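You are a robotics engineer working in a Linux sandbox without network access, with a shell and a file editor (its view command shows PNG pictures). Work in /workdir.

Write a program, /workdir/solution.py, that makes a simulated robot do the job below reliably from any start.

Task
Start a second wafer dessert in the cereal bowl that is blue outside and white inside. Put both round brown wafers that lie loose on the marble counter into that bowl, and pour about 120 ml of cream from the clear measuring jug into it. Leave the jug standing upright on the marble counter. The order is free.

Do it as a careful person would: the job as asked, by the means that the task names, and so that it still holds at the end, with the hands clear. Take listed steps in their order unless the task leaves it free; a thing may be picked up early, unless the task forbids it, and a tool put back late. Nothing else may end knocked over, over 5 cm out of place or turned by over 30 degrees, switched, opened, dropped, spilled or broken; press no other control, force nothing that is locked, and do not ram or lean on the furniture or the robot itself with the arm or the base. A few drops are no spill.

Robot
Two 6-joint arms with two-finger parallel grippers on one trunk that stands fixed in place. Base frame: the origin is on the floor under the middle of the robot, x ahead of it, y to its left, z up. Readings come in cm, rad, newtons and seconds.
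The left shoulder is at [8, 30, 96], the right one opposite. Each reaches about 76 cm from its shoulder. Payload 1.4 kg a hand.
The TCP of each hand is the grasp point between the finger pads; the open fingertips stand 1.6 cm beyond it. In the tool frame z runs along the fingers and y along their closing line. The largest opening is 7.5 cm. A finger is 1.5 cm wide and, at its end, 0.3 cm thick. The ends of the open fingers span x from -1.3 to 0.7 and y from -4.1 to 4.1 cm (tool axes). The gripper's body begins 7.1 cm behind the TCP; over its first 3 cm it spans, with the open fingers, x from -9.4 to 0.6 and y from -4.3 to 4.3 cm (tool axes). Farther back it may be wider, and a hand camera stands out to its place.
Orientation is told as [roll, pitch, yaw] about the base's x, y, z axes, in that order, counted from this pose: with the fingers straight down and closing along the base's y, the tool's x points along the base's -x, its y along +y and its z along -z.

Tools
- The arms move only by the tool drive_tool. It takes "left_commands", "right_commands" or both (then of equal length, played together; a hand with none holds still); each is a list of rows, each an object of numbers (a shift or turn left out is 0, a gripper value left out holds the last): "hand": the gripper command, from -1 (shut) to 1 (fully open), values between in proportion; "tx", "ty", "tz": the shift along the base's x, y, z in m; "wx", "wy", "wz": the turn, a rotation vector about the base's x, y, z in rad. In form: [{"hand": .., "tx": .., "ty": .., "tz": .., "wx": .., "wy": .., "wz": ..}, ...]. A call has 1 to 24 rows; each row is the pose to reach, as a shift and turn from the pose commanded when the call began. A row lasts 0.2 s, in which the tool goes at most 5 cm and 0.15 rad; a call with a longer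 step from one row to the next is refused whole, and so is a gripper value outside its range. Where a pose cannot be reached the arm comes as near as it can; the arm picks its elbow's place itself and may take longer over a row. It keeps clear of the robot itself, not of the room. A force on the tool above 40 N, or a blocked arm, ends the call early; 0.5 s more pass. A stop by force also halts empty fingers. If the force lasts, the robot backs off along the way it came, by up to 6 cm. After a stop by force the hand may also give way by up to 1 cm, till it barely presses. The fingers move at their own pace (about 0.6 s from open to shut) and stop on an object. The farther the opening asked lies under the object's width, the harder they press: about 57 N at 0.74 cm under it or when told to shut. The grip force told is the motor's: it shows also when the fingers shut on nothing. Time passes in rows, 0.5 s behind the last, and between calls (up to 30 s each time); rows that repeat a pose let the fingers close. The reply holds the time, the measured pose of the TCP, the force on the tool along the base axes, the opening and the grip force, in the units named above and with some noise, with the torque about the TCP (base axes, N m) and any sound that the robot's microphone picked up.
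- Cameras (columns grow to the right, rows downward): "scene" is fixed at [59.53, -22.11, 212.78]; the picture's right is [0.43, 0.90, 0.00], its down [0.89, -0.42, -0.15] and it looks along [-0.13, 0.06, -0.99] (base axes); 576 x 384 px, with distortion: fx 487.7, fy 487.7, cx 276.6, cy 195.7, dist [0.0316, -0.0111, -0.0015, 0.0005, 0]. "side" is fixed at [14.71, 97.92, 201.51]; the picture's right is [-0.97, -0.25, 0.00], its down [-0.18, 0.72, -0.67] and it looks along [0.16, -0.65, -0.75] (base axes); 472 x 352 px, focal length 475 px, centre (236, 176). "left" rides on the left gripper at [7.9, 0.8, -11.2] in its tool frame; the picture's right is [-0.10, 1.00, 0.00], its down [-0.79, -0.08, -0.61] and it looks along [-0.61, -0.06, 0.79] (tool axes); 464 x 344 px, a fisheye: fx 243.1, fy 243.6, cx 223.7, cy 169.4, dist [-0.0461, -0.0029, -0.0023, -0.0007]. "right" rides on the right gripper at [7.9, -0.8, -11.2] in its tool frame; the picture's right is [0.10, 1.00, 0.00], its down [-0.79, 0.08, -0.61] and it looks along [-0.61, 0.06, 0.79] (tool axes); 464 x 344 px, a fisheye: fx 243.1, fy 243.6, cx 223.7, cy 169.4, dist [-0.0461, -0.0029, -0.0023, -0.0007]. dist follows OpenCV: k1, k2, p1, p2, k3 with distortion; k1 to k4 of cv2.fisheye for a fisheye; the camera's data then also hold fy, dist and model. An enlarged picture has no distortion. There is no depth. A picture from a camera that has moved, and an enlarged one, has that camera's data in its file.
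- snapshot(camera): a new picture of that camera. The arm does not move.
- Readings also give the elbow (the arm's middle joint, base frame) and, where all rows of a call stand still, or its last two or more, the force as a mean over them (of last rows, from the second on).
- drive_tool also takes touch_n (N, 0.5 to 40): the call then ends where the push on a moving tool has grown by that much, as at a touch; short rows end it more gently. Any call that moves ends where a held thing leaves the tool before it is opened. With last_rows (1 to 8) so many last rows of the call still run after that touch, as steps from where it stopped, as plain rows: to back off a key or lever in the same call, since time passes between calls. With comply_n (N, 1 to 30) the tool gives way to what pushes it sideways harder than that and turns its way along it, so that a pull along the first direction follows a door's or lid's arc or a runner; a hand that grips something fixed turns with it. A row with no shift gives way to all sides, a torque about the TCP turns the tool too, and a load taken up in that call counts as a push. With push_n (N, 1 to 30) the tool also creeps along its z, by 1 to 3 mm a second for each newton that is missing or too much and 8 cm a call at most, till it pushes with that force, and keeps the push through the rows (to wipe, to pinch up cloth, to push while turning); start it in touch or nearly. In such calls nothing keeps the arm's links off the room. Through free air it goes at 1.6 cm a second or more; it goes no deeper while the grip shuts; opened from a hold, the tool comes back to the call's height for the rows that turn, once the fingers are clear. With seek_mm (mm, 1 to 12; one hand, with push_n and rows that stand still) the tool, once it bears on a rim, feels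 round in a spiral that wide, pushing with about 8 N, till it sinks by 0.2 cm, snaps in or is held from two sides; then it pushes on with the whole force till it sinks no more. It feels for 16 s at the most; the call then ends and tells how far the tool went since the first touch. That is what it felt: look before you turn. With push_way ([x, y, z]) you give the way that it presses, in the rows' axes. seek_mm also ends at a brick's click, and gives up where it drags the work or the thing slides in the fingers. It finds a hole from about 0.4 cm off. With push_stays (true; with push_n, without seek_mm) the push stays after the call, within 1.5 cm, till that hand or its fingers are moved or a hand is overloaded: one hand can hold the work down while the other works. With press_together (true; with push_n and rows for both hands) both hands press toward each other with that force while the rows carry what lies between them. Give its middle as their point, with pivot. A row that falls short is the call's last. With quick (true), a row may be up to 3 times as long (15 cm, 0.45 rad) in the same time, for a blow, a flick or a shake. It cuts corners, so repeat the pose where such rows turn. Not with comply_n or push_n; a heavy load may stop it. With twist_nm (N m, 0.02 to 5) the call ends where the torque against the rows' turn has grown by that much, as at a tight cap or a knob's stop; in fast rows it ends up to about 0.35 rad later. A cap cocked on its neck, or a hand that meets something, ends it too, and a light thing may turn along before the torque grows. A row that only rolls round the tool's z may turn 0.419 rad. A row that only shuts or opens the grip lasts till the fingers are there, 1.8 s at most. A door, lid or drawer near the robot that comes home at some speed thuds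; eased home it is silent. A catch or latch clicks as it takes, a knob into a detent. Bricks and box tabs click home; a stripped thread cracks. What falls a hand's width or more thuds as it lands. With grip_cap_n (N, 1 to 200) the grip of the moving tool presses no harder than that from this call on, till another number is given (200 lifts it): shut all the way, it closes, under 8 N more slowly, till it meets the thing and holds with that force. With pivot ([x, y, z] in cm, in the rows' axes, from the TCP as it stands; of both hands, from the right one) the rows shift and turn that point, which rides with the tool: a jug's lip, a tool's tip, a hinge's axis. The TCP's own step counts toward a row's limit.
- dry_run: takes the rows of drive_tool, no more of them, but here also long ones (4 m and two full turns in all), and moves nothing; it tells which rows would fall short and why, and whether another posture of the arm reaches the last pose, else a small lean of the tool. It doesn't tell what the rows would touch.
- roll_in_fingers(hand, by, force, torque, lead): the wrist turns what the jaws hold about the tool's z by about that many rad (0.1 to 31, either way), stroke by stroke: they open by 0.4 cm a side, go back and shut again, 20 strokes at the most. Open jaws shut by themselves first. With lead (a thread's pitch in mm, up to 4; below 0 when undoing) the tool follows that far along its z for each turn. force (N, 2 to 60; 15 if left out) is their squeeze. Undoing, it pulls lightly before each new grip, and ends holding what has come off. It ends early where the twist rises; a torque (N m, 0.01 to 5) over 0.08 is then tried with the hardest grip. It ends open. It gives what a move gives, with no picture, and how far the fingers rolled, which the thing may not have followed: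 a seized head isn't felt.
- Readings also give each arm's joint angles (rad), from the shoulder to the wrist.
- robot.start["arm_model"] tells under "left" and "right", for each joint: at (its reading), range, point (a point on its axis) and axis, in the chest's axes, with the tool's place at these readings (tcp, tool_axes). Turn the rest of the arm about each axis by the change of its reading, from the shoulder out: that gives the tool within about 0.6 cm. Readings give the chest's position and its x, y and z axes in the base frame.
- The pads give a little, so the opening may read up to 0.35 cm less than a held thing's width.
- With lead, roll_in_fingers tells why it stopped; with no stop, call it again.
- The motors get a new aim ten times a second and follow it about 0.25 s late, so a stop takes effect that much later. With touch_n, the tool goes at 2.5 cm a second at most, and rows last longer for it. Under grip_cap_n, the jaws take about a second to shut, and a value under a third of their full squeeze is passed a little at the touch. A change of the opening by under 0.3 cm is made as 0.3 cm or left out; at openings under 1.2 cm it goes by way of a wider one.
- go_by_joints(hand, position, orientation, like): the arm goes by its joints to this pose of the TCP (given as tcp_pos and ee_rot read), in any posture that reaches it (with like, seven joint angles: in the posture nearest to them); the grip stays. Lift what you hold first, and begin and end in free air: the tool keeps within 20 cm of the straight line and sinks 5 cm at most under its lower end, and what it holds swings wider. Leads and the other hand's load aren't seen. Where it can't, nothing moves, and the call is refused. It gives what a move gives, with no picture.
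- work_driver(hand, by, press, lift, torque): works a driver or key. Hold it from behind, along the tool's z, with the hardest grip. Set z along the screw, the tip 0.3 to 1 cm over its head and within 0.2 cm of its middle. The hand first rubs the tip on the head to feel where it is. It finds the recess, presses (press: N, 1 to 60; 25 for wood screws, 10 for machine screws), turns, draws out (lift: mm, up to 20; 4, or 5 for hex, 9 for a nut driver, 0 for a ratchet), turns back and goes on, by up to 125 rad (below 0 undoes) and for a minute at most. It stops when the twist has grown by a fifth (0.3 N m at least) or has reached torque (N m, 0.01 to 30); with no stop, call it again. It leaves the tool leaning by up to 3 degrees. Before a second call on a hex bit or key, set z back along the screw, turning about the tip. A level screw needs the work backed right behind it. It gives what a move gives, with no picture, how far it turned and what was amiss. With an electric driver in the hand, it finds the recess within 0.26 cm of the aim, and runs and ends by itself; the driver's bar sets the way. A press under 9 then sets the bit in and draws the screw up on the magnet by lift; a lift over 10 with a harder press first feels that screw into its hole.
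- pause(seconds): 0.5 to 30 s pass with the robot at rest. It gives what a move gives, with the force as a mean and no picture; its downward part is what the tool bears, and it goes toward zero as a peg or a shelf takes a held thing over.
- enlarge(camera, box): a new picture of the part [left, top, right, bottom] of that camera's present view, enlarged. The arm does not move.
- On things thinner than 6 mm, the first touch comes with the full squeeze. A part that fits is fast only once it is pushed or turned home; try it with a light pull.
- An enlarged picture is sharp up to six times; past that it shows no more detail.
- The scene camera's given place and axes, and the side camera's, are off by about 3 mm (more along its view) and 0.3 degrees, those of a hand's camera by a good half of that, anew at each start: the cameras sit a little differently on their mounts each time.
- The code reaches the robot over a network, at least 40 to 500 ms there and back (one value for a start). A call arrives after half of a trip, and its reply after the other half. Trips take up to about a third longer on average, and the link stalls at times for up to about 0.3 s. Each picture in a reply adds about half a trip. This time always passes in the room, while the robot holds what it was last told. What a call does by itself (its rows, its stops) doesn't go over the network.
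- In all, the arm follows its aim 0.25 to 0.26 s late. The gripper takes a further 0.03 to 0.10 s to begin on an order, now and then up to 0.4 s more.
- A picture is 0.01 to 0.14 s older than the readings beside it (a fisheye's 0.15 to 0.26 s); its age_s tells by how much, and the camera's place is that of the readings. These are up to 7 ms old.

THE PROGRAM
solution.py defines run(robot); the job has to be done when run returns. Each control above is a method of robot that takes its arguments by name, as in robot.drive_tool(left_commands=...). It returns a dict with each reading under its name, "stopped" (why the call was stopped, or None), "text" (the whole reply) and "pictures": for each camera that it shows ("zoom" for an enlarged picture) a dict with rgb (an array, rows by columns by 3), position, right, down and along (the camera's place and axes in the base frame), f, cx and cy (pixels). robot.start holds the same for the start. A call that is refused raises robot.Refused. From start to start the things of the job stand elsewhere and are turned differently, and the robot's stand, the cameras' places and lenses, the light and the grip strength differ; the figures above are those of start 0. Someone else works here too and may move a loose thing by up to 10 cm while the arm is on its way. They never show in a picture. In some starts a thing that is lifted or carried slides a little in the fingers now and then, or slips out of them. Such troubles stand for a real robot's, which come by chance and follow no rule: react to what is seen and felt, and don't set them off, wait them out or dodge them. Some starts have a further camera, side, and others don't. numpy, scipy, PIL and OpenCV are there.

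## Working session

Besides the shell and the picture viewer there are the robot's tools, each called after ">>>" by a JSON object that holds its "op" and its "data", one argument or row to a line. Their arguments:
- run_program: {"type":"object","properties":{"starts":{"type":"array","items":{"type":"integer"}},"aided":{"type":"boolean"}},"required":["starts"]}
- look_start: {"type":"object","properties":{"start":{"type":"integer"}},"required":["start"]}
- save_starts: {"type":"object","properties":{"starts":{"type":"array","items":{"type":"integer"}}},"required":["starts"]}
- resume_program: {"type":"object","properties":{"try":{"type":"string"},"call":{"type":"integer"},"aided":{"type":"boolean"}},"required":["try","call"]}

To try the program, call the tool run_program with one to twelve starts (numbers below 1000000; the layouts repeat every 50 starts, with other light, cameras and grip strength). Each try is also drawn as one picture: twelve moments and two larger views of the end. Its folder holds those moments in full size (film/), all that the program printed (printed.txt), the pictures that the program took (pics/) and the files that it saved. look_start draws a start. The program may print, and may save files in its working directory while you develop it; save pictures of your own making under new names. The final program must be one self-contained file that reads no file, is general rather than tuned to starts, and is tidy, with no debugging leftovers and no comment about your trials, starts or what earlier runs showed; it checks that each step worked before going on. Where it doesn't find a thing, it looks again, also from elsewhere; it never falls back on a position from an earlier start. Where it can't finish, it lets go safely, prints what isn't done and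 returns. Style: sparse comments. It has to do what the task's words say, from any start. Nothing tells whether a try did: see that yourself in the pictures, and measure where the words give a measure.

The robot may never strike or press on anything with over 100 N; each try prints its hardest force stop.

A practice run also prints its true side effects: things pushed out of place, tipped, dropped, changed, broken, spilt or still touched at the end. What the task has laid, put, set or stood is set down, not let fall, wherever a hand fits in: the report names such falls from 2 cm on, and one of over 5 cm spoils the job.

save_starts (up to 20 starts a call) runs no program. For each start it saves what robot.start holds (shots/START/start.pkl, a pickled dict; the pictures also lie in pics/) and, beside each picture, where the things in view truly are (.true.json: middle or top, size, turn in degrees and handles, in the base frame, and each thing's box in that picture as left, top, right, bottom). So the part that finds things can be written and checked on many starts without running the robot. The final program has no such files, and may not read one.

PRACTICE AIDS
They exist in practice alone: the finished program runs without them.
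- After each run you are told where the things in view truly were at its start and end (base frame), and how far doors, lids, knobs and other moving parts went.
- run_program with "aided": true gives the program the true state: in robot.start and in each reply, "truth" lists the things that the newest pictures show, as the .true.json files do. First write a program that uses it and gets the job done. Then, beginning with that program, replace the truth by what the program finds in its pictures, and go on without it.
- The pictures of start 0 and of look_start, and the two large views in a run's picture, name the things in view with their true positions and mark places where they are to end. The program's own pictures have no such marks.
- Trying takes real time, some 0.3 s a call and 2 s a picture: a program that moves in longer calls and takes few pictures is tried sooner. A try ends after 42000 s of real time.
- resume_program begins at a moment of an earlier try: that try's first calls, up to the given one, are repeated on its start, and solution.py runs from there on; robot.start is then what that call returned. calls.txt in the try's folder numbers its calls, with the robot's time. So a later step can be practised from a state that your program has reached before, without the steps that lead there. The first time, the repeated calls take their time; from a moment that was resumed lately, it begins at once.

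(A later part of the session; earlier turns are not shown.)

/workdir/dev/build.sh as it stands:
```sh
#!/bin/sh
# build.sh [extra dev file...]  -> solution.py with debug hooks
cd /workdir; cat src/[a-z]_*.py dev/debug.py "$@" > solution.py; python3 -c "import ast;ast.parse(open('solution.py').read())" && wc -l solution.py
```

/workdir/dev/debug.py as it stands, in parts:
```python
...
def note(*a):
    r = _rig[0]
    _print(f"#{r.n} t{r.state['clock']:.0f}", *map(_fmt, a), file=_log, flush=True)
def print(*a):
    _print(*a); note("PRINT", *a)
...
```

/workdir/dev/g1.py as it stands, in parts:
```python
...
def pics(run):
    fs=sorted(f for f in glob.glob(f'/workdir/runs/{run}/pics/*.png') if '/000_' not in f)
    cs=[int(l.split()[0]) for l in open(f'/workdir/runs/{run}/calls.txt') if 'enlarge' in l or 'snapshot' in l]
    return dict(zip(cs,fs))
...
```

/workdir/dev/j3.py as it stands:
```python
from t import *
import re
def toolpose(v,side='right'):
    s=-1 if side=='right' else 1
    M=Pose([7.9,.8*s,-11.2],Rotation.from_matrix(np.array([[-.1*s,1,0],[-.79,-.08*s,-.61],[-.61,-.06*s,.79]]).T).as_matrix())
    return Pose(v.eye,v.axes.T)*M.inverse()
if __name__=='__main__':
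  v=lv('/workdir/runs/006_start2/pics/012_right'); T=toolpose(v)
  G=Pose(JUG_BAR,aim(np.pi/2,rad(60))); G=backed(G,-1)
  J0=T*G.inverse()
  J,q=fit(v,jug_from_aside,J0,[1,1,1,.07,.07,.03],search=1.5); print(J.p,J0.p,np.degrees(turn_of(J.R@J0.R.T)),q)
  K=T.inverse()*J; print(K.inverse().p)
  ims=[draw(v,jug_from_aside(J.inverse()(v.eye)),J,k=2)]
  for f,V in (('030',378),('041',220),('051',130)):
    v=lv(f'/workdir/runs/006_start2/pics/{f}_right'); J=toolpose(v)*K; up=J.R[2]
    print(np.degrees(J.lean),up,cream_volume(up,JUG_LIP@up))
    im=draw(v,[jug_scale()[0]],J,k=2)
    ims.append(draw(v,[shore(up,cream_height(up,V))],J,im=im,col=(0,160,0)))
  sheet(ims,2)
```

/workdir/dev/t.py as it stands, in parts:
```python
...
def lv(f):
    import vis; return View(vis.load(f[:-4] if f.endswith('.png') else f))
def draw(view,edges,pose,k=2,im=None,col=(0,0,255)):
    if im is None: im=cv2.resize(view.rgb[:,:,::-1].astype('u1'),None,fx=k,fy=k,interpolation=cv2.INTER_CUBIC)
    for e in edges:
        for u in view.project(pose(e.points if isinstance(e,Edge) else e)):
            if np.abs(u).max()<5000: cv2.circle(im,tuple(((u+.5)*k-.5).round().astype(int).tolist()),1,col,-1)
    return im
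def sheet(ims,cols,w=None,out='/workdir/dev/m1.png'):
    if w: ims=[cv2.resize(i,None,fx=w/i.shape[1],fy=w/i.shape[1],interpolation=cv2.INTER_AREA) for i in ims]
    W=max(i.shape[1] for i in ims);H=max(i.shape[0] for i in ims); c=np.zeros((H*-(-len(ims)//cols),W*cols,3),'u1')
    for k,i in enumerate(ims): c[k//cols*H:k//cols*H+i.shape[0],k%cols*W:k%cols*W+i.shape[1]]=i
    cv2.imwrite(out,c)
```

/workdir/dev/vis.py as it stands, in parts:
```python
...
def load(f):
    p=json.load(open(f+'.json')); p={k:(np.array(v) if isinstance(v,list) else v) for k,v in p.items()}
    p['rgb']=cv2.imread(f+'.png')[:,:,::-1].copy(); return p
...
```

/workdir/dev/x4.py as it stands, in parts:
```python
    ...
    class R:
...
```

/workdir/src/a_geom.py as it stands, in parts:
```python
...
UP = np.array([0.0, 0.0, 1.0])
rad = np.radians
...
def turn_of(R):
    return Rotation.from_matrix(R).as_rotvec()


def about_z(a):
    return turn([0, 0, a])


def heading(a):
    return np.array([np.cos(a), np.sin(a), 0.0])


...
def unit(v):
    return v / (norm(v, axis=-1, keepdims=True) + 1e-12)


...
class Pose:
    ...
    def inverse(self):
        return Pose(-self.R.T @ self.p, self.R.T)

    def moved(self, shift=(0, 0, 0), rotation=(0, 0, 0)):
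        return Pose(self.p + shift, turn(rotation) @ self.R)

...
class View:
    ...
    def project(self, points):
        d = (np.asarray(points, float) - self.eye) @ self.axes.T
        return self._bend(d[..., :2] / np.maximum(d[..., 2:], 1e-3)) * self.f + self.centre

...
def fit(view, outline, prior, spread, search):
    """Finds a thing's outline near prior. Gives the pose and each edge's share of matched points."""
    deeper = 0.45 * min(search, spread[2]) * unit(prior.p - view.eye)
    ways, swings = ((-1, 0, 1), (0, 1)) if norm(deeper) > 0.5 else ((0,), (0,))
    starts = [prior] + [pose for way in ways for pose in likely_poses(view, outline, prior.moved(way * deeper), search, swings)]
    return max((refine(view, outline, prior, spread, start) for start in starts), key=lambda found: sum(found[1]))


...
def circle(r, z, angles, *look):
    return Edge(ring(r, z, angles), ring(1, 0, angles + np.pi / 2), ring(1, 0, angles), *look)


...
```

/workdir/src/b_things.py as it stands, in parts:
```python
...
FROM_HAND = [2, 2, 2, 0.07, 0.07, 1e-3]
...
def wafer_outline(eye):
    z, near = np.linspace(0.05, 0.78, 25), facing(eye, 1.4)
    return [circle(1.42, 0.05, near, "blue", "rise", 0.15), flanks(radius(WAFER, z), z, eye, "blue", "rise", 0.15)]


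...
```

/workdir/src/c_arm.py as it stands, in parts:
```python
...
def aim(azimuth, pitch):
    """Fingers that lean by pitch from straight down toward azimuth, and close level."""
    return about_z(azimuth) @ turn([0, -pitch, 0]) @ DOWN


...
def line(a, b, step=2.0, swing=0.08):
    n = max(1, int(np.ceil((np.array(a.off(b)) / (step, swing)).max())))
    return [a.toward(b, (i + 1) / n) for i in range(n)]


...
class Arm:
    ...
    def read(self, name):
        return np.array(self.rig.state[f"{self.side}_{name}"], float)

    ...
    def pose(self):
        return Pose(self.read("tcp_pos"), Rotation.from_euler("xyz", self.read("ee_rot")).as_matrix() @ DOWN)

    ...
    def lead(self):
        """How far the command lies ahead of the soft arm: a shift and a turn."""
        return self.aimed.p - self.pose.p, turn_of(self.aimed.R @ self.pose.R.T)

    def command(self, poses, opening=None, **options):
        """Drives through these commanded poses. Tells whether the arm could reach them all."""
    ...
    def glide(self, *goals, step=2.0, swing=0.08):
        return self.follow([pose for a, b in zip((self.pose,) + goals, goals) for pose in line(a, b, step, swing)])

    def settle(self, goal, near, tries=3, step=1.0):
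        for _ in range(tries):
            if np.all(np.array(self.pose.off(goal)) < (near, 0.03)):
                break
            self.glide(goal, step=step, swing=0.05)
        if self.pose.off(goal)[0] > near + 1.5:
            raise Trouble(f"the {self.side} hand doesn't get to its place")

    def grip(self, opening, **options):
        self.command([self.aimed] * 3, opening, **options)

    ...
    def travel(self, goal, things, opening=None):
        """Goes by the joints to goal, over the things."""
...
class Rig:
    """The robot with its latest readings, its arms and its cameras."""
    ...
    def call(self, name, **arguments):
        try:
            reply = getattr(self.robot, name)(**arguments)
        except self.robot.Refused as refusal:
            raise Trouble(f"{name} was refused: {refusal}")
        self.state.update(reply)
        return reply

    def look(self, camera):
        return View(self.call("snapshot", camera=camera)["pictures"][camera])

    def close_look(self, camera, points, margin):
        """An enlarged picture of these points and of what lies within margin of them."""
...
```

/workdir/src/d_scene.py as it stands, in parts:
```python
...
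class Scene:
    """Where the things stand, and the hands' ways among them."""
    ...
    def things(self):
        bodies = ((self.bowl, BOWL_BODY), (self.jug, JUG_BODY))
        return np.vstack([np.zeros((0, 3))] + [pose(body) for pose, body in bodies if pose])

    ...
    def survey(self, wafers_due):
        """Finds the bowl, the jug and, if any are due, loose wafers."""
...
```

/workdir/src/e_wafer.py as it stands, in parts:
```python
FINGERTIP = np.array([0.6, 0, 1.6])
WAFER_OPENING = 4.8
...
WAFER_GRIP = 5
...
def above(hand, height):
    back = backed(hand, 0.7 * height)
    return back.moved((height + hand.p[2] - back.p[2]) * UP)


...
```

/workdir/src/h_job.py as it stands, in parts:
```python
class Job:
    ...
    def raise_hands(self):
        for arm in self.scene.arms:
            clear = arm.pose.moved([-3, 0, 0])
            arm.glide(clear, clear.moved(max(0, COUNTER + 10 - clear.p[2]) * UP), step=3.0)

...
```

View /workdir/dev/m1.png

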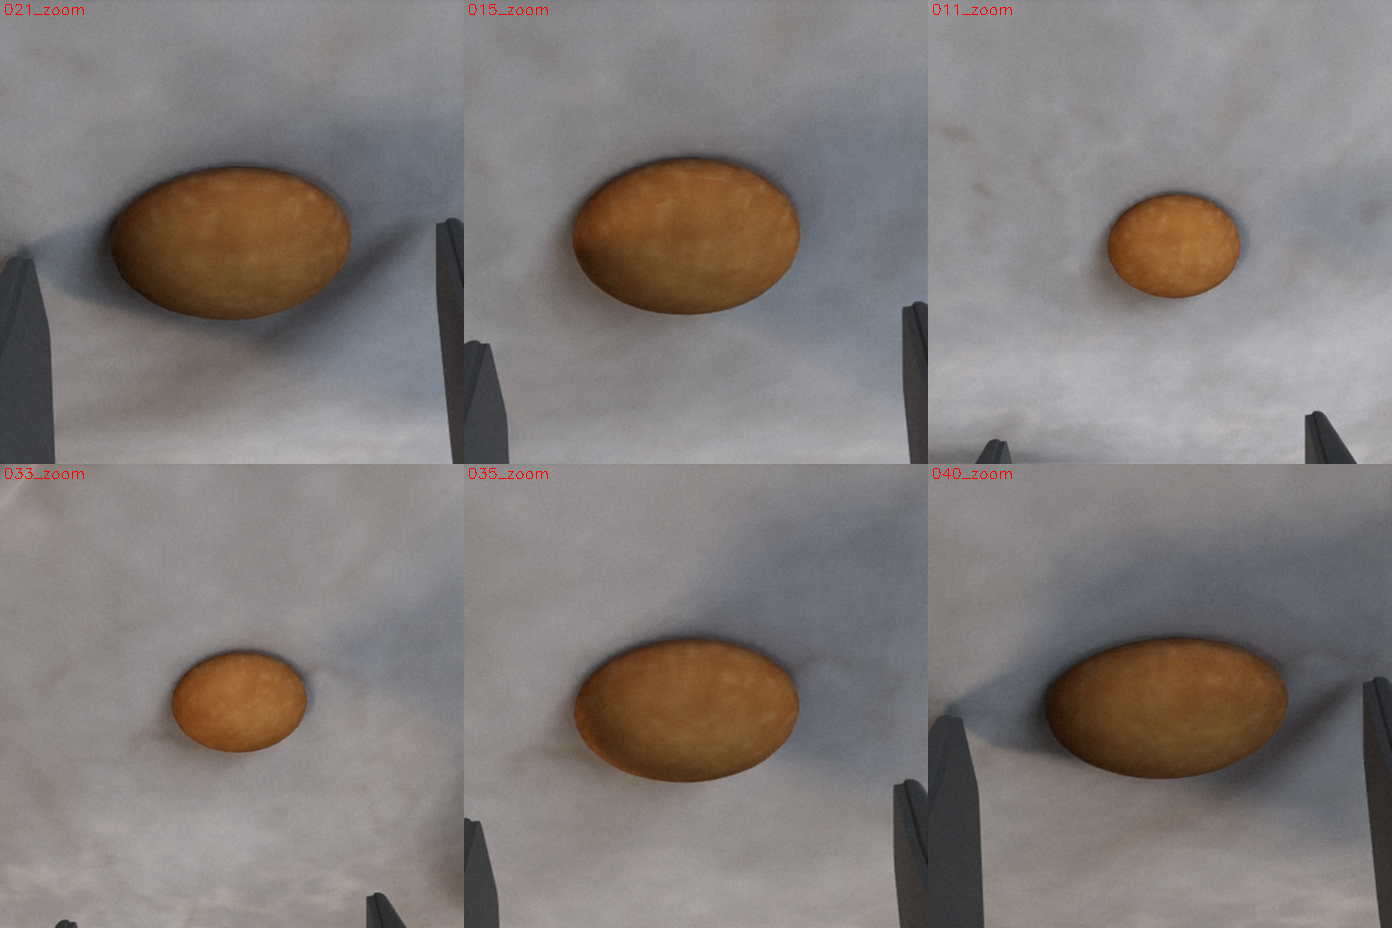

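```bash
cd /workdir && cat dev/t.py | head -60; cat dev/w1.py | head -40; cat runs/017_start4/pics/021_zoom.json | head -40 | tr -d '\n '; echo; cat dev/g1.py | head -20
```

```text
import sys,json,glob,pickle; sys.path.insert(0,'/workdir/dev')
for f in sorted(glob.glob('/workdir/src/[a-c]_*.py')): exec(compile(open(f).read(),f,'exec'))
np.set_printoptions(precision=2,suppress=True,linewidth=160)
def lv(f):
    import vis; return View(vis.load(f[:-4] if f.endswith('.png') else f))
def draw(view,edges,pose,k=2,im=None,col=(0,0,255)):
    if im is None: im=cv2.resize(view.rgb[:,:,::-1].astype('u1'),None,fx=k,fy=k,interpolation=cv2.INTER_CUBIC)
    for e in edges:
        for u in view.project(pose(e.points if isinstance(e,Edge) else e)):
            if np.abs(u).max()<5000: cv2.circle(im,tuple(((u+.5)*k-.5).round().astype(int).tolist()),1,col,-1)
    return im
def sheet(ims,cols,w=None,out='/workdir/dev/m1.png'):
    if w: ims=[cv2.resize(i,None,fx=w/i.shape[1],fy=w/i.shape[1],interpolation=cv2.INTER_AREA) for i in ims]
    W=max(i.shape[1] for i in ims);H=max(i.shape[0] for i in ims); c=np.zeros((H*-(-len(ims)//cols),W*cols,3),'u1')
    for k,i in enumerate(ims): c[k//cols*H:k//cols*H+i.shape[0],k%cols*W:k%cols*W+i.shape[1]]=i
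    cv2.imwrite(out,c)
from t import *
from g1 import pics
from j3 import toolpose
ims=[]
for run,n,side in (('014_start1',18,'right'),('014_start2',39,'right'),('014_start2',61,'right'),('014_start2',15,'left'),('014_start1',57,'left'),('014_start1',105,'left')):
    v=lv(pics(run)[n]); T=toolpose(v,side)
    w=Pose(T([.6,0,1.6]))
    W,sh=fit(v,wafer_outline,w,[2,2,1,.03,.03,1e-3],1.5)
    h=unit(np.cross(T.R[:,1],UP)); 
    print(run,n,'pitch %.0f'%np.degrees(np.arccos(-T.R[2,2])),'wafer-tip: along %.2f up %.2f'%((W.p-w.p)@h,(W.p-w.p)[2]),T.inverse()(W.p),sh)
    pts=np.array([[x,y,1.6] for x in (-1.3,-.75,0,.7) for y in (-2.4,2.4)])
    im=draw(v,wafer_outline(W.inverse()(v.eye)),W,k=1); ims.append(draw(v,[pts],T,k=1,im=im,col=(0,255,0)))
sheet(ims,3,464)
{"position":[46.83,30.2,98.15],"right":[0.5715,0.8168,0.0787],"down":[0.3244,-0.3129,0.8926],"along":[0.7538,-0.4845,-0.4438],"f":1243.9,"cx":238.5,"cy":399.2,"age_s":0.204}
from t import *
from j3 import toolpose
import re,time
def pics(run):
    fs=sorted(f for f in glob.glob(f'/workdir/runs/{run}/pics/*.png') if '/000_' not in f)
    cs=[int(l.split()[0]) for l in open(f'/workdir/runs/{run}/calls.txt') if 'enlarge' in l or 'snapshot' in l]
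    return dict(zip(cs,fs))
if __name__=='__main__':
  run,side=sys.argv[1:3]
  P=pics(run); txt=open(f'/workdir/runs/{run}/printed.txt').read()
  ims=[];K=None; off=np.eye(3); V=float(sys.argv[3])
  for m in re.finditer(r'#(\d+) t\d+ tilt (\S+) (\S+) .* K \[(.*)\] \[(.*)\]',txt):
    n=int(m[1]); v=lv(P[n-1]); T=toolpose(v,side)
    K0=Pose(np.array(m[4].split(),float),turn(np.array(m[5].split(),float))).inverse()
    t0=time.time()
    J,sh=fit(v,jug_in_hand,T*K0,[1,1,1,.05,.05,.05],1.2)
    K1=T.inverse()*J
    if K is None: K=K1
    up0=off@J.R[2]
    up0=up0 if ims else gauge(v,J,up0,V,.5,.12)[0]; up,V,q=gauge(v,J,up0,V,.5,.03); h=cream_height(up,V)
```

```bash
cd /workdir && cat > dev/w2.py <<'E'
from t import *
from g1 import pics
from j3 import toolpose
ims=[]
for run,n,side in (('017_start4',18,'left'),('017_start4',33,'left'),('017_start16',32,'right'),('017_start1',24,'right')):
    v=lv(pics(run)[n]); T=toolpose(v,side)
    w=Pose(T([.6,0,1.6]))
    W,sh=fit(v,wafer_outline,w,[2,2,1,.1,.1,1e-3],1.5)
    h=unit(np.cross(T.R[:,1],UP)); 
    print(run,n,'pitch %.0f'%np.degrees(np.arccos(-T.R[2,2])),'wafer-tip: along %.2f up %.2f'%((W.p-w.p)@h,(W.p-w.p)[2]),T.inverse()(W.p),sh, np.degrees(turn_of(W.R)), 'roll', np.degrees(T.R[:,1]@W.R[:,2]))
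    pts=np.array([[x,y,z] for x in (-1.3,-.6,0,.6) for y in (-2.4,2.4) for z in (1.6,0)])
    im=draw(v,wafer_outline(W.inverse()(v.eye)),W,k=1.5)
    for u,p in zip(v.project(T(pts)),pts):
        cv2.circle(im,tuple((u*1.5).astype(int).tolist()),3,(0,255,0) if p[2] else (255,255,0),-1)
    ims.append(im)
sheet(ims,2)
E
cd dev && python3 w2.py
```

```text
017_start4 18 pitch 26 wafer-tip: along 0.31 up -0.06 [ 0.35 -0.04  1.79] [np.float64(1.0), np.float64(1.0)] [ 0.89 -1.82  0.  ] roll 0.2896766789437978
017_start4 33 pitch 30 wafer-tip: along 0.21 up 0.08 [0.38 0.06 1.63] [np.float64(1.0), np.float64(1.0)] [ 0.21 -0.9  -0.  ] roll 0.35685187870200363
017_start16 32 pitch 26 wafer-tip: along -0.15 up -0.17 [ 0.8  -0.22  1.67] [np.float64(1.0), np.float64(1.0)] [ 3.26  1.   -0.  ] roll 0.4233494544259065
017_start1 24 pitch 20 wafer-tip: along 0.09 up -0.01 [ 0.52 -0.12  1.65] [np.float64(1.0), np.float64(1.0)] [-3.55  0.19  0.  ] roll 0.2524099634062212
```

View /workdir/dev/m1.png

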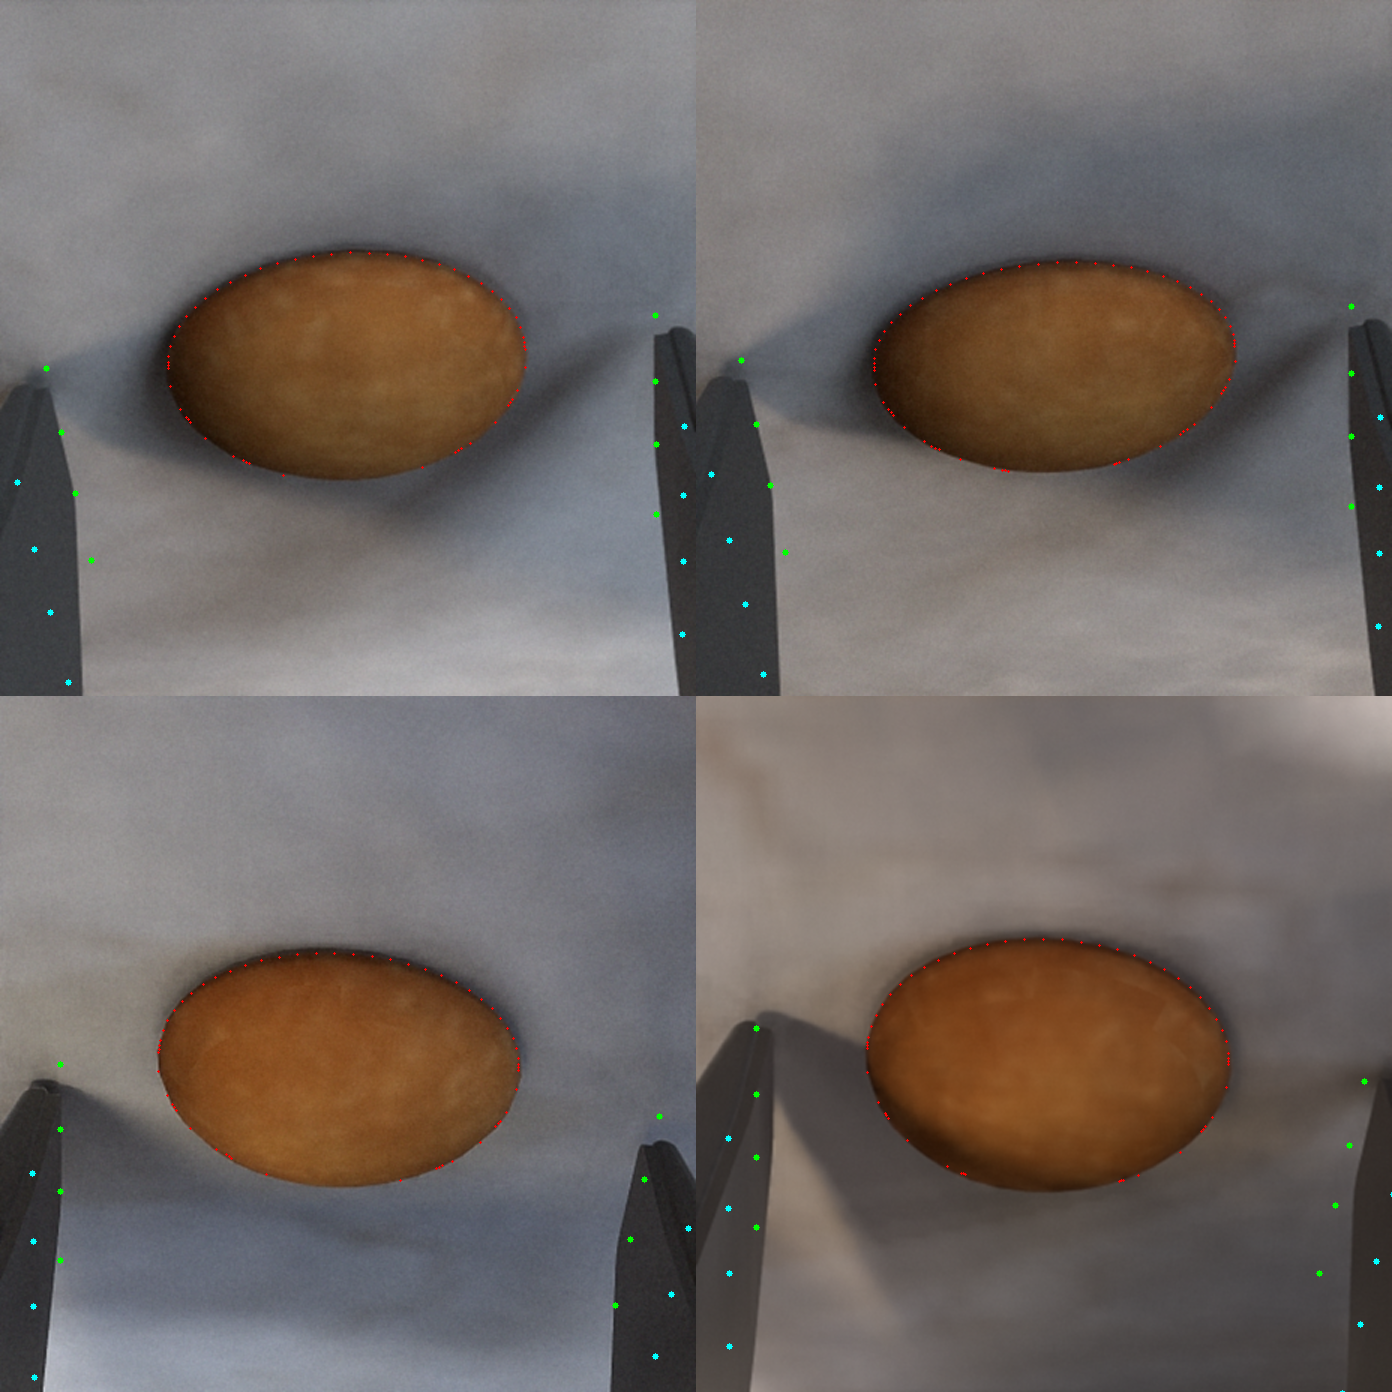

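```bash
cd /workdir && cat > dev/bare.py <<'E'
def bare(robot, layout):
    import pickle
    st = pickle.load(open(f"/workdir/shots/{layout}/start.pkl", "rb"))
    now = dict(robot.start)
    class R:
        start = st; Refused = robot.Refused
        def __getattr__(s, n): return getattr(robot, n)
    rig = Rig(R()); rig.state.update(now)
    for a in rig.arms.values(): a.aimed = a.pose
    return rig
E
cat > dev/x5.py <<'E'
def run(robot):
    rig = Rig(robot); scene = Scene(rig)
    Job.raise_hands(type("J", (), {"scene": scene}))
    scene.survey(True)
    arm = rig.arms["left"]
    place = min(scene.wafers, key=lambda p: p[0] - 0.1 * p[1])
    wafer = Pose(place)
    def sight(spread, search):
        nonlocal wafer
        wafer, shares, view = scene.sight(arm, wafer_outline, wafer, spread, search)
        return view
    first = True
    for pitch, targets in ((25, (0.1, -0.1, 0.3, -0.3, 0.5, 0.7)), (40, (0.1, -0.1, 0.3, -0.3, 0.5))):
      for target in targets:
        az = rad(-30)
        R = aim(az, rad(pitch)); h = heading(az)
        hand = Pose(-R @ FINGERTIP - target * h, R)
        try:
            if first: arm.travel(wafer * above(hand, 6), scene.things(), WAFER_OPENING); sight(FROM_HAND, 3); first = False
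            arm.settle(wafer * above(hand, 2), 0.4); sight(FROM_HAND, 2.0)
            arm.settle((wafer * hand).moved(0.8 * UP), 0.2)
            arm.glide((wafer * hand).moved(-1.8 * UP), step=0.4)
            for k in range(4):
                view = sight([2, 2, 2, 0.02, 0.02, 1e-3], 0.8)
                tip = arm.pose(FINGERTIP); n = wafer.R[:, 2]
                ray = wafer.p - view.eye
                on = view.eye + ray * ((tip - view.eye) @ n) / (ray @ n)
                along, aside = (on - tip) @ about_z(az)[:, :2]
                note("X at", pitch, target, "along", along, "aside", aside, "up", (wafer.p - tip) @ n, "z", tip[2], "roll", np.degrees(arm.pose.R[:, 1] @ n), "lead", arm.lead[0], "F", arm.read("ft_force"))
                if abs(along - target) < 0.08 or k == 3: break
                goal = arm.pose.p + (along - target) * h
                for _ in range(5):
                    d = (goal - arm.pose.p) @ h
                    if abs(d) < 0.05: break
                    arm.command(line(arm.aimed, arm.aimed.moved(h * (d + 0.15 * np.sign(d))), 0.3))
            arm.grip(0, grip_cap_n=WAFER_GRIP)
            w = [arm.width]; f = arm.read("finger_force")
            rig.look("left") if False else None
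            arm.glide(above(wafer * hand, 2.2), step=0.7); w.append(arm.width)
            a = arm.aimed
            arm.command([a.moved([1.5, 0, 0]), a.moved([-1.5, 0, 0]), a.moved([0, 1.5, 0.5]), a.moved([0, -1.5, -.5]), a] * 3); w.append(arm.width)
            rig.call("pause", seconds=3); w.append(arm.width)
            note("X RESULT", pitch, "along", along, "widths", w, "force", f)
            rig.close_look("left", arm.pose(FINGERTIP), 2.5)
            arm.settle(wafer * hand, 0.3, tries=2, step=0.5)
        except Trouble as t:
            note("X RESULT", pitch, "along", along, "LOST", str(t)[-90:-40])
        arm.grip(WAFER_OPENING)
        arm.glide(above(arm.pose, 2))
E
sh dev/build.sh dev/x5.py
```

```text
1477 solution.py
```

>>> {"op": "run_program", "data": {
  "starts": [4],
  "aided": true
}}

```text
start 4: the program ran to its end; ended at 388 s after 305 calls; force stops 0; side effects: none; picture: runs/021_start4/film.png
truly, at the start (base frame, cm): vanilla wafer middle [57.2, 23.7, 90.4], turned 112.0 degrees; cereal bowl middle [66.7, 10.6, 93.4], turned 171.0 degrees; vanilla wafer middle [54.4, 3.5, 90.4], turned -171.0 degrees; measuring jug middle [56.4, -17.6, 97.2], turned 159.0 degrees; counter front top [61.0, 5.0, 90.0], turned -90.0 degrees; right dish cupboard door middle [52.4, -21.9, 51.1], turned to 0.0 degrees (shut 0.0, open 108.0); left dish cupboard door middle [52.4, 17.9, 51.1], turned to 0.0 degrees (shut 0.0, open 108.0)
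truly, at the end (base frame, cm): vanilla wafer middle [57.2, 23.7, 90.4], turned 112.0 degrees; cereal bowl middle [66.7, 10.6, 93.4], turned 171.0 degrees; vanilla wafer middle [57.8, -0.3, 90.4], turned 173.0 degrees; measuring jug middle [56.4, -17.6, 97.2], turned 159.0 degrees; counter front top [61.0, 5.0, 90.0], turned -90.0 degrees; banana slice middle [88.5, -4.8, 93.7], turned 74.0 degrees; banana slice middle [89.7, -1.9, 93.4], turned -38.0 degrees; banana slice middle [91.7, 0.2, 93.1], turned -120.0 degrees; banana slice middle [91.6, -4.6, 93.1], turned 46.0 degrees; banana slice middle [91.6, -7.6, 93.9], turned -150.0 degrees; banana slice middle [95.1, 4.1, 93.6], turned 159.0 degrees; embossed plate middle [95.2, -2.4, 92.9], turned -78.0 degrees; banana slice middle [94.7, -7.1, 93.2], turned 129.0 degrees; banana slice middle [96.8, -1.8, 93.9], turned 99.0 degrees; banana slice middle [97.6, 1.6, 93.2], turned 74.0 degrees; banana slice middle [97.8, -1.6, 94.0], turned -81.0 degrees
truly, parts that move: right dish cupboard door turns from 0 (shut) to 108 (open) degrees: 0 at the start, 0 to 0 on the way, 0 at the end; left dish cupboard door turns from 0 (shut) to 108 (open) degrees: 0 at the start, 0 to 0 on the way, 0 at the end
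```

```bash
cd /workdir; grep "X \|TRUE wafer\|TEXT" runs/021_start4/log.txt | cut -c1-200
```

```text
#1 t2       TRUE wafer [57.20 23.70 90.40] yaw 112.00 tilt 0
#1 t2       TRUE wafer [54.40 3.50 90.40] yaw -171.00 tilt 0
#14 t23 X at 25 0.10 along -0.17 aside -0.11 up 0.03 z 89.96 roll 0.25 lead [-0.17  0.03 -2.32] F [1.1 0.7 6.7]
#20 t28 X at 25 0.10 along -0.17 aside -0.09 up 0.02 z 89.95 roll 0.39 lead [-1.6   0.89 -2.3 ] F [ 5.5 -2.7  5.6]
#26 t34 X at 25 0.10 along 0.02 aside -0.11 up -0.01 z 89.93 roll 0.45 lead [-2.86  1.58 -2.26] F [ 7.  -4.2  3. ]
#27 t38       TRUE wafer [54.00 3.30 90.40] yaw 177.00 tilt 0
#28 t40 TEXT 4 stopped stopped in row 3 (left hand): the held thing left the tool; the commanded pose is now the measured one
#28 t40 X RESULT 25 along 0.02 LOST w 3 (left hand): the held thing left the tool; the
#37 t50 X at 25 -0.10 along -0.33 aside -0.17 up -0.16 z 89.94 roll -0.03 lead [-0.04  0.01 -2.32] F [ 6.  -3.4  9.8]
#43 t56 X at 25 -0.10 along -0.31 aside -0.19 up -0.14 z 89.93 roll 0.12 lead [-1.34  0.71 -2.29] F [ 5.7 -3.2  6.6]
#49 t61 X at 25 -0.10 along -0.21 aside -0.19 up -0.09 z 89.91 roll 0.18 lead [-2.56  1.41 -2.26] F [ 7.1 -3.9  3.3]
#51 t62 X at 25 -0.10 along -0.26 aside -0.20 up -0.15 z 89.92 roll 0.20 lead [-2.72  1.52 -2.26] F [ 6.7 -3.4  4.9]
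#52 t66       TRUE wafer [53.50 3.00 90.40] yaw 176.00 tilt 0
#53 t67       TRUE wafer [51.00 4.90 90.50] yaw 176.00 tilt 3
#54 t71       TRUE wafer [51.20 4.60 90.50] yaw 176.00 tilt 2
#55 t74 X RESULT 25 along -0.26 widths [2.65 2.64 2.64 2.64] force 8.4
#57 t77       TRUE wafer [53.60 3.50 90.40] yaw 176.00 tilt 1
#58 t78       TRUE wafer [57.20 23.70 90.40] yaw 112.00 tilt 0
#58 t78       TRUE wafer [54.30 3.00 90.60] yaw 176.00 tilt 2
#59 t80       TRUE wafer [54.40 3.00 90.40] yaw 176.00 tilt 0
#66 t87 X at 25 0.30 along -0.00 aside 0.07 up -0.18 z 89.94 roll -0.23 lead [-0.06 -0.21 -2.22] F [ 6.5 -3.7  8.4]
#72 t93 X at 25 0.30 along 0.03 aside 0.05 up -0.15 z 89.90 roll -0.22 lead [-1.66  0.67 -2.17] F [ 4.5 -2.8  5.5]
#77 t97 X at 25 0.30 along 0.20 aside 0.09 up -0.16 z 89.92 roll -0.26 lead [-2.62  1.28 -2.17] F [10.8 -5.6  4.2]
#83 t103 X at 25 0.30 along 0.93 aside 0.09 up -0.24 z 89.90 roll -0.24 lead [-0.47  0.08 -2.18] F [-6.4  4.6  2.4]
#84 t110       TRUE wafer [54.40 2.50 90.40] yaw 175.00 tilt 0
#86 t115       TRUE wafer [55.80 2.30 90.40] yaw 177.00 tilt 0
#87 t118 X RESULT 25 along 0.93 widths [1.89 0.00 0.00 0.00] force 5.1
#97 t129 TEXT 3  left hand out of reach, approached as far as the arm can: row 2 (row 2: the arm can't take that pose from this posture; short by 0.5 cm and 0.0 rad)
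#98 t130 TEXT 3  left hand out of reach, approached as far as the arm can: row 1 (row 1: the arm can't take that pose from this posture; short by 0.3 cm and 0.0 rad)
#99 t131 TEXT 2  left hand out of reach, approached as far as the arm can: row 1 (row 1: the arm can't take that pose from this posture; short by 0.5 cm and 0.0 rad)
#101 t133 X at 25 -0.30 along -0.00 aside 0.19 up -0.24 z 89.88 roll -0.43 lead [ 0.6  -0.61 -1.98] F [-3.5  2.1  6.9]
#102 t135 TEXT 2  left hand out of reach, approached as far as the arm can: row 2 (row 2: the arm can't take that pose from this posture; short by 0.4 cm and 0.0 rad)
#103 t136 TEXT 2  left hand out of reach, approached as far as the arm can: row 2 (row 2: the arm can't take that pose from this posture; short by 0.4 cm and 0.0 rad)
#104 t137 TEXT 2  left hand out of reach, approached as far as the arm can: row 2 (row 2: the arm can't take that pose from this posture; short by 0.4 cm and 0.0 rad)
#105 t138 TEXT 2  left hand out of reach, approached as far as the arm can: row 2 (row 2: the arm can't take that pose from this posture; short by 0.4 cm and 0.0 rad)
#106 t139 TEXT 2  left hand out of reach, approached as far as the arm can: row 2 (row 2: the arm can't take that pose from this posture; short by 0.4 cm and 0.0 rad)
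#107 t139 X at 25 -0.30 along 0.02 aside 0.27 up -0.24 z 89.79 roll -0.45 lead [ 0.6  -0.61 -1.98] F [-4.9  3.1  7.3]
#108 t141 TEXT 2  left hand out of reach, approached as far as the arm can: row 2 (row 2: the arm can't take that pose from this posture; short by 0.5 cm and 0.0 rad)
#109 t142 TEXT 2  left hand out of reach, approached as far as the arm can: row 2 (row 2: the arm can't take that pose from this posture; short by 0.4 cm and 0.0 rad)
#110 t143 TEXT 2  left hand out of reach, approached as far as the arm can: row 2 (row 2: the arm can't take that pose from this posture; short by 0.5 cm and 0.0 rad)
#111 t144 TEXT 2  left hand out of reach, approached as far as the arm can: row 2 (row 2: the arm can't take that pose from this posture; short by 0.5 cm and 0.0 rad)
#112 t145 TEXT 2  left hand out of reach, approached as far as the arm can: row 2 (row 2: the arm can't take that pose from this posture; short by 0.5 cm and 0.0 rad)
#113 t145 X at 25 -0.30 along 0.02 aside 0.29 up -0.25 z 89.77 roll -0.34 lead [ 0.6  -0.61 -1.98] F [-4.2  1.5  8.6]
#114 t147 TEXT 2  left hand out of reach, approached as far as the arm can: row 2 (row 2: the arm can't take that pose from this posture; short by 0.4 cm and 0.0 rad)
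#115 t148 TEXT 2  left hand out of reach, approached as far as the arm can: row 2 (row 2: the arm can't take that pose from this posture; short by 0.4 cm and 0.0 rad)
#116 t149 TEXT 2  left hand out of reach, approached as far as the arm can: row 2 (row 2: the arm can't take that pose from this posture; short by 0.4 cm and 0.0 rad)
#117 t150 TEXT 2  left hand out of reach, approached as far as the arm can: row 2 (row 2: the arm can't take that pose from this posture; short by 0.4 cm and 0.0 rad)
#118 t151 TEXT 2  left hand out of reach, approached as far as the arm can: row 2 (row 2: the arm can't take that pose from this posture; short by 0.4 cm and 0.0 rad)
#119 t151 X at 25 -0.30 along 0.01 aside 0.29 up -0.26 z 89.75 roll -0.46 lead [ 0.6  -0.61 -1.98] F [-4.3  2.   9.1]
#120 t154       TRUE wafer [56.00 1.20 90.40] yaw 172.00 tilt 1
#122 t157 TEXT 15  left hand out of reach, approached as far as the arm can: row 1 (row 1: the arm can't take that pose from this posture; short by 1.7 cm and 0.0 rad)
#123 t161 X RESULT 25 along 0.01 widths [2.54 2.54 2.54 2.54] force 7.3
#125 t162       TRUE wafer [56.00 1.50 90.50] yaw 173.00 tilt 1
#126 t163       TRUE wafer [57.20 23.70 90.40] yaw 112.00 tilt 0
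#133 t171 TEXT 2  left hand out of reach, approached as far as the arm can: row 2 (row 2: the arm can't take that pose from this posture; short by 0.7 cm and 0.0 rad)
#134 t172 TEXT 2  left hand out of reach, approached as far as the arm can: row 2 (row 2: the arm can't take that pose from this posture; short by 0.7 cm and 0.017 rad)
#135 t173 TEXT 1  left hand out of reach, approached as far as the arm can: row 1 (row 1: the arm can't take that pose from this posture; short by 0.7 cm and 0.017 rad)
#137 t176 X at 25 0.50 along 0.22 aside -0.02 up -0.27 z 89.90 roll 0.02 lead [-0.27 -0.3   0.65] F [-7.6  4.8  4.4]
#143 t182 X at 25 0.50 along 0.25 aside -0.04 up -0.25 z 89.90 roll 0.06 lead [-1.74  0.52  0.66] F [ 6.1 -3.4  7.4]
#149 t187 X at 25 0.50 along 0.35 aside -0.02 up -0.19 z 89.89 roll 0.07 lead [-3.04  1.3   0.7 ] F [ 9.3 -4.8  5.2]
#155 t192 X at 25 0.50 along 1.05 aside -0.01 up -0.29 z 89.86 roll 0.11 lead [-1.79  0.58  0.71] F [-5.4  3.7  2.3]
#158 t200 TEXT 15  left hand out of reach, approached as far as the arm can: row 1 (row 1: the arm can't take that pose from this posture; short by 1.3 cm and 0.0 rad)
#159 t203 X RESULT 25 along 1.05 widths [0.00 0.00 0.00 0.00] force 24.2
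#161 t205       TRUE wafer [57.80 0.50 90.40] yaw 171.00 tilt 0
#162 t206       TRUE wafer [58.10 0.40 90.40] yaw 171.00 tilt 0
#169 t213 TEXT 4  left hand out of reach, approached as far as the arm can: row 1 (row 1: the arm can't take that pose from this posture; short by 0.7 cm and 0.0 rad)
#170 t214 TEXT 4  left hand out of reach, approached as far as the arm can: row 1 (row 1: the arm can't take that pose from this posture; short by 0.8 cm and 0.0 rad)
#171 t215 TEXT 4  left hand out of reach, approached as far as the arm can: row 1 (row 1: the arm can't take that pose from this posture; short by 0.9 cm and 0.0 rad)
#171 t215 X RESULT 25 along 1.05 LOST 
#181 t226 X at 40 0.10 along -0.18 aside 0.24 up -0.03 z 89.81 roll 0.08 lead [-0.32 -0.26  1.88] F [-1.6  2.   7.3]
#187 t232 X at 40 0.10 along -0.20 aside 0.19 up -0.02 z 89.85 roll 0.16 lead [-1.83  0.46  1.89] F [ 5.5 -3.5  2.8]
#193 t238 X at 40 0.10 along 0.38 aside 0.20 up -0.08 z 89.78 roll -0.09 lead [-1.29  0.16  1.95] F [-8.9  4.9  1. ]
#198 t243 X at 40 0.10 along 0.26 aside 0.17 up -0.08 z 89.78 roll -0.15 lead [-0.25 -0.42  1.91] F [-10.1   5.2   2.5]
#199 t246       TRUE wafer [58.00 -0.10 90.40] yaw 170.00 tilt 0
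#200 t247       TRUE wafer [57.30 0.40 90.40] yaw 170.00 tilt 1
#202 t255 X RESULT 40 along 0.26 widths [2.58 2.58 2.56 2.56] force 5.5
#214 t267 X at 40 -0.10 along -0.44 aside 0.20 up -0.02 z 89.86 roll -0.03 lead [-0.26 -0.38  2.25] F [ 5.9 -3.1  6. ]
#220 t273 X at 40 -0.10 along -0.15 aside 0.05 up 0.06 z 89.83 roll 0.06 lead [-1.96  0.49  2.33] F [ 6.3 -3.7  1.7]
#222 t278       TRUE wafer [55.30 1.60 90.70] yaw 166.00 tilt 4
#223 t281       TRUE wafer [55.60 1.60 90.70] yaw 166.00 tilt 1
#224 t285       TRUE wafer [57.20 23.70 90.40] yaw 112.00 tilt 0
#224 t285 X RESULT 40 along -0.15 widths [2.45 2.44 2.44 2.44] force 8.7
#226 t287       TRUE wafer [57.50 0.50 90.70] yaw 166.00 tilt 3
#227 t288       TRUE wafer [58.20 0.10 90.50] yaw 166.00 tilt 2
#228 t290       TRUE wafer [58.20 0.10 90.40] yaw 166.00 tilt 0
#235 t297 X at 40 0.30 along -0.21 aside -0.08 up -0.10 z 89.85 roll 0.27 lead [-0.3  -0.59  1.94] F [ 2.8 -1.6  8.7]
#241 t303 X at 40 0.30 along 0.08 aside -0.08 up -0.10 z 89.87 roll 0.50 lead [-2.21  0.53  1.99] F [ 8.8 -4.6  3.1]
#247 t309 X at 40 0.30 along 0.69 aside -0.07 up -0.16 z 89.81 roll 0.58 lead [-0.75 -0.33  2.  ] F [-8.6  4.8  2. ]
#250 t311 X at 40 0.30 along 0.53 aside -0.03 up -0.12 z 89.80 roll 0.42 lead [-0.16 -0.62  1.99] F [-9.4  6.2  3.7]
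#251 t314       TRUE wafer [58.10 -0.30 90.40] yaw 166.00 tilt 0
#252 t316       TRUE wafer [57.70 0.10 90.40] yaw 166.00 tilt 1
#253 t320       TRUE wafer [57.40 0.00 90.40] yaw 166.00 tilt 1
#254 t323       TRUE wafer [57.20 23.70 90.40] yaw 112.00 tilt 0
#254 t323 X RESULT 40 along 0.53 widths [2.58 2.58 2.58 2.58] force 8.3
#265 t335 X at 40 -0.30 along -0.66 aside -0.07 up -0.04 z 89.83 roll -0.01 lead [-0.32 -0.47  1.89] F [ 4.3 -2.   9.1]
#271 t341 X at 40 -0.30 along -0.46 aside -0.08 up 0.02 z 89.85 roll 0.19 lead [-2.01  0.52  1.93] F [ 7.7 -3.7  2.9]
#273 t342 X at 40 -0.30 along -0.50 aside -0.05 up -0.01 z 89.85 roll 0.15 lead [-2.18  0.62  1.93] F [ 6.7 -4.5  2.4]
#279 t348 X at 40 -0.30 along 0.10 aside -0.06 up -0.07 z 89.81 roll 0.04 lead [-0.56 -0.3   1.93] F [-8.4  5.   2.4]
#283 t360 X RESULT 40 along 0.10 widths [2.56 2.55 2.55 2.56] force 6.2
#286 t363       TRUE wafer [58.70 -0.70 90.40] yaw 166.00 tilt 1
#295 t373 X at 40 0.50 along -0.04 aside 0.06 up -0.11 z 89.83 roll -0.03 lead [-0.37 -0.43  1.9 ] F [ 2.1 -1.3  6.9]
#301 t380 X at 40 0.50 along 0.45 aside 0.14 up -0.06 z 89.82 roll -0.07 lead [-2.24  0.72  1.97] F [ 6.3 -3.6  1.5]
#303 t386 TEXT 4 stopped stopped in row 4 (left hand): the held thing left the tool; the commanded pose is now the measured one
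#303 t386       TRUE wafer [57.80 -0.30 90.40] yaw 173.00 tilt 0
#303 t386 X RESULT 40 along 0.45 LOST w 4 (left hand): the held thing left the tool; the
```

```bash
cd /workdir/dev && python3 - <<'E'
from t import *
from g1 import pics
P=pics('021_start4')
ims=[]
for n in (56,124,203,225,255,284):
    im=cv2.imread(P[n]); cv2.putText(im,str(n),(3,14),0,0.5,(0,0,255),1); ims.append(im)
sheet(ims,3)
E
```

```text
(no output)
```

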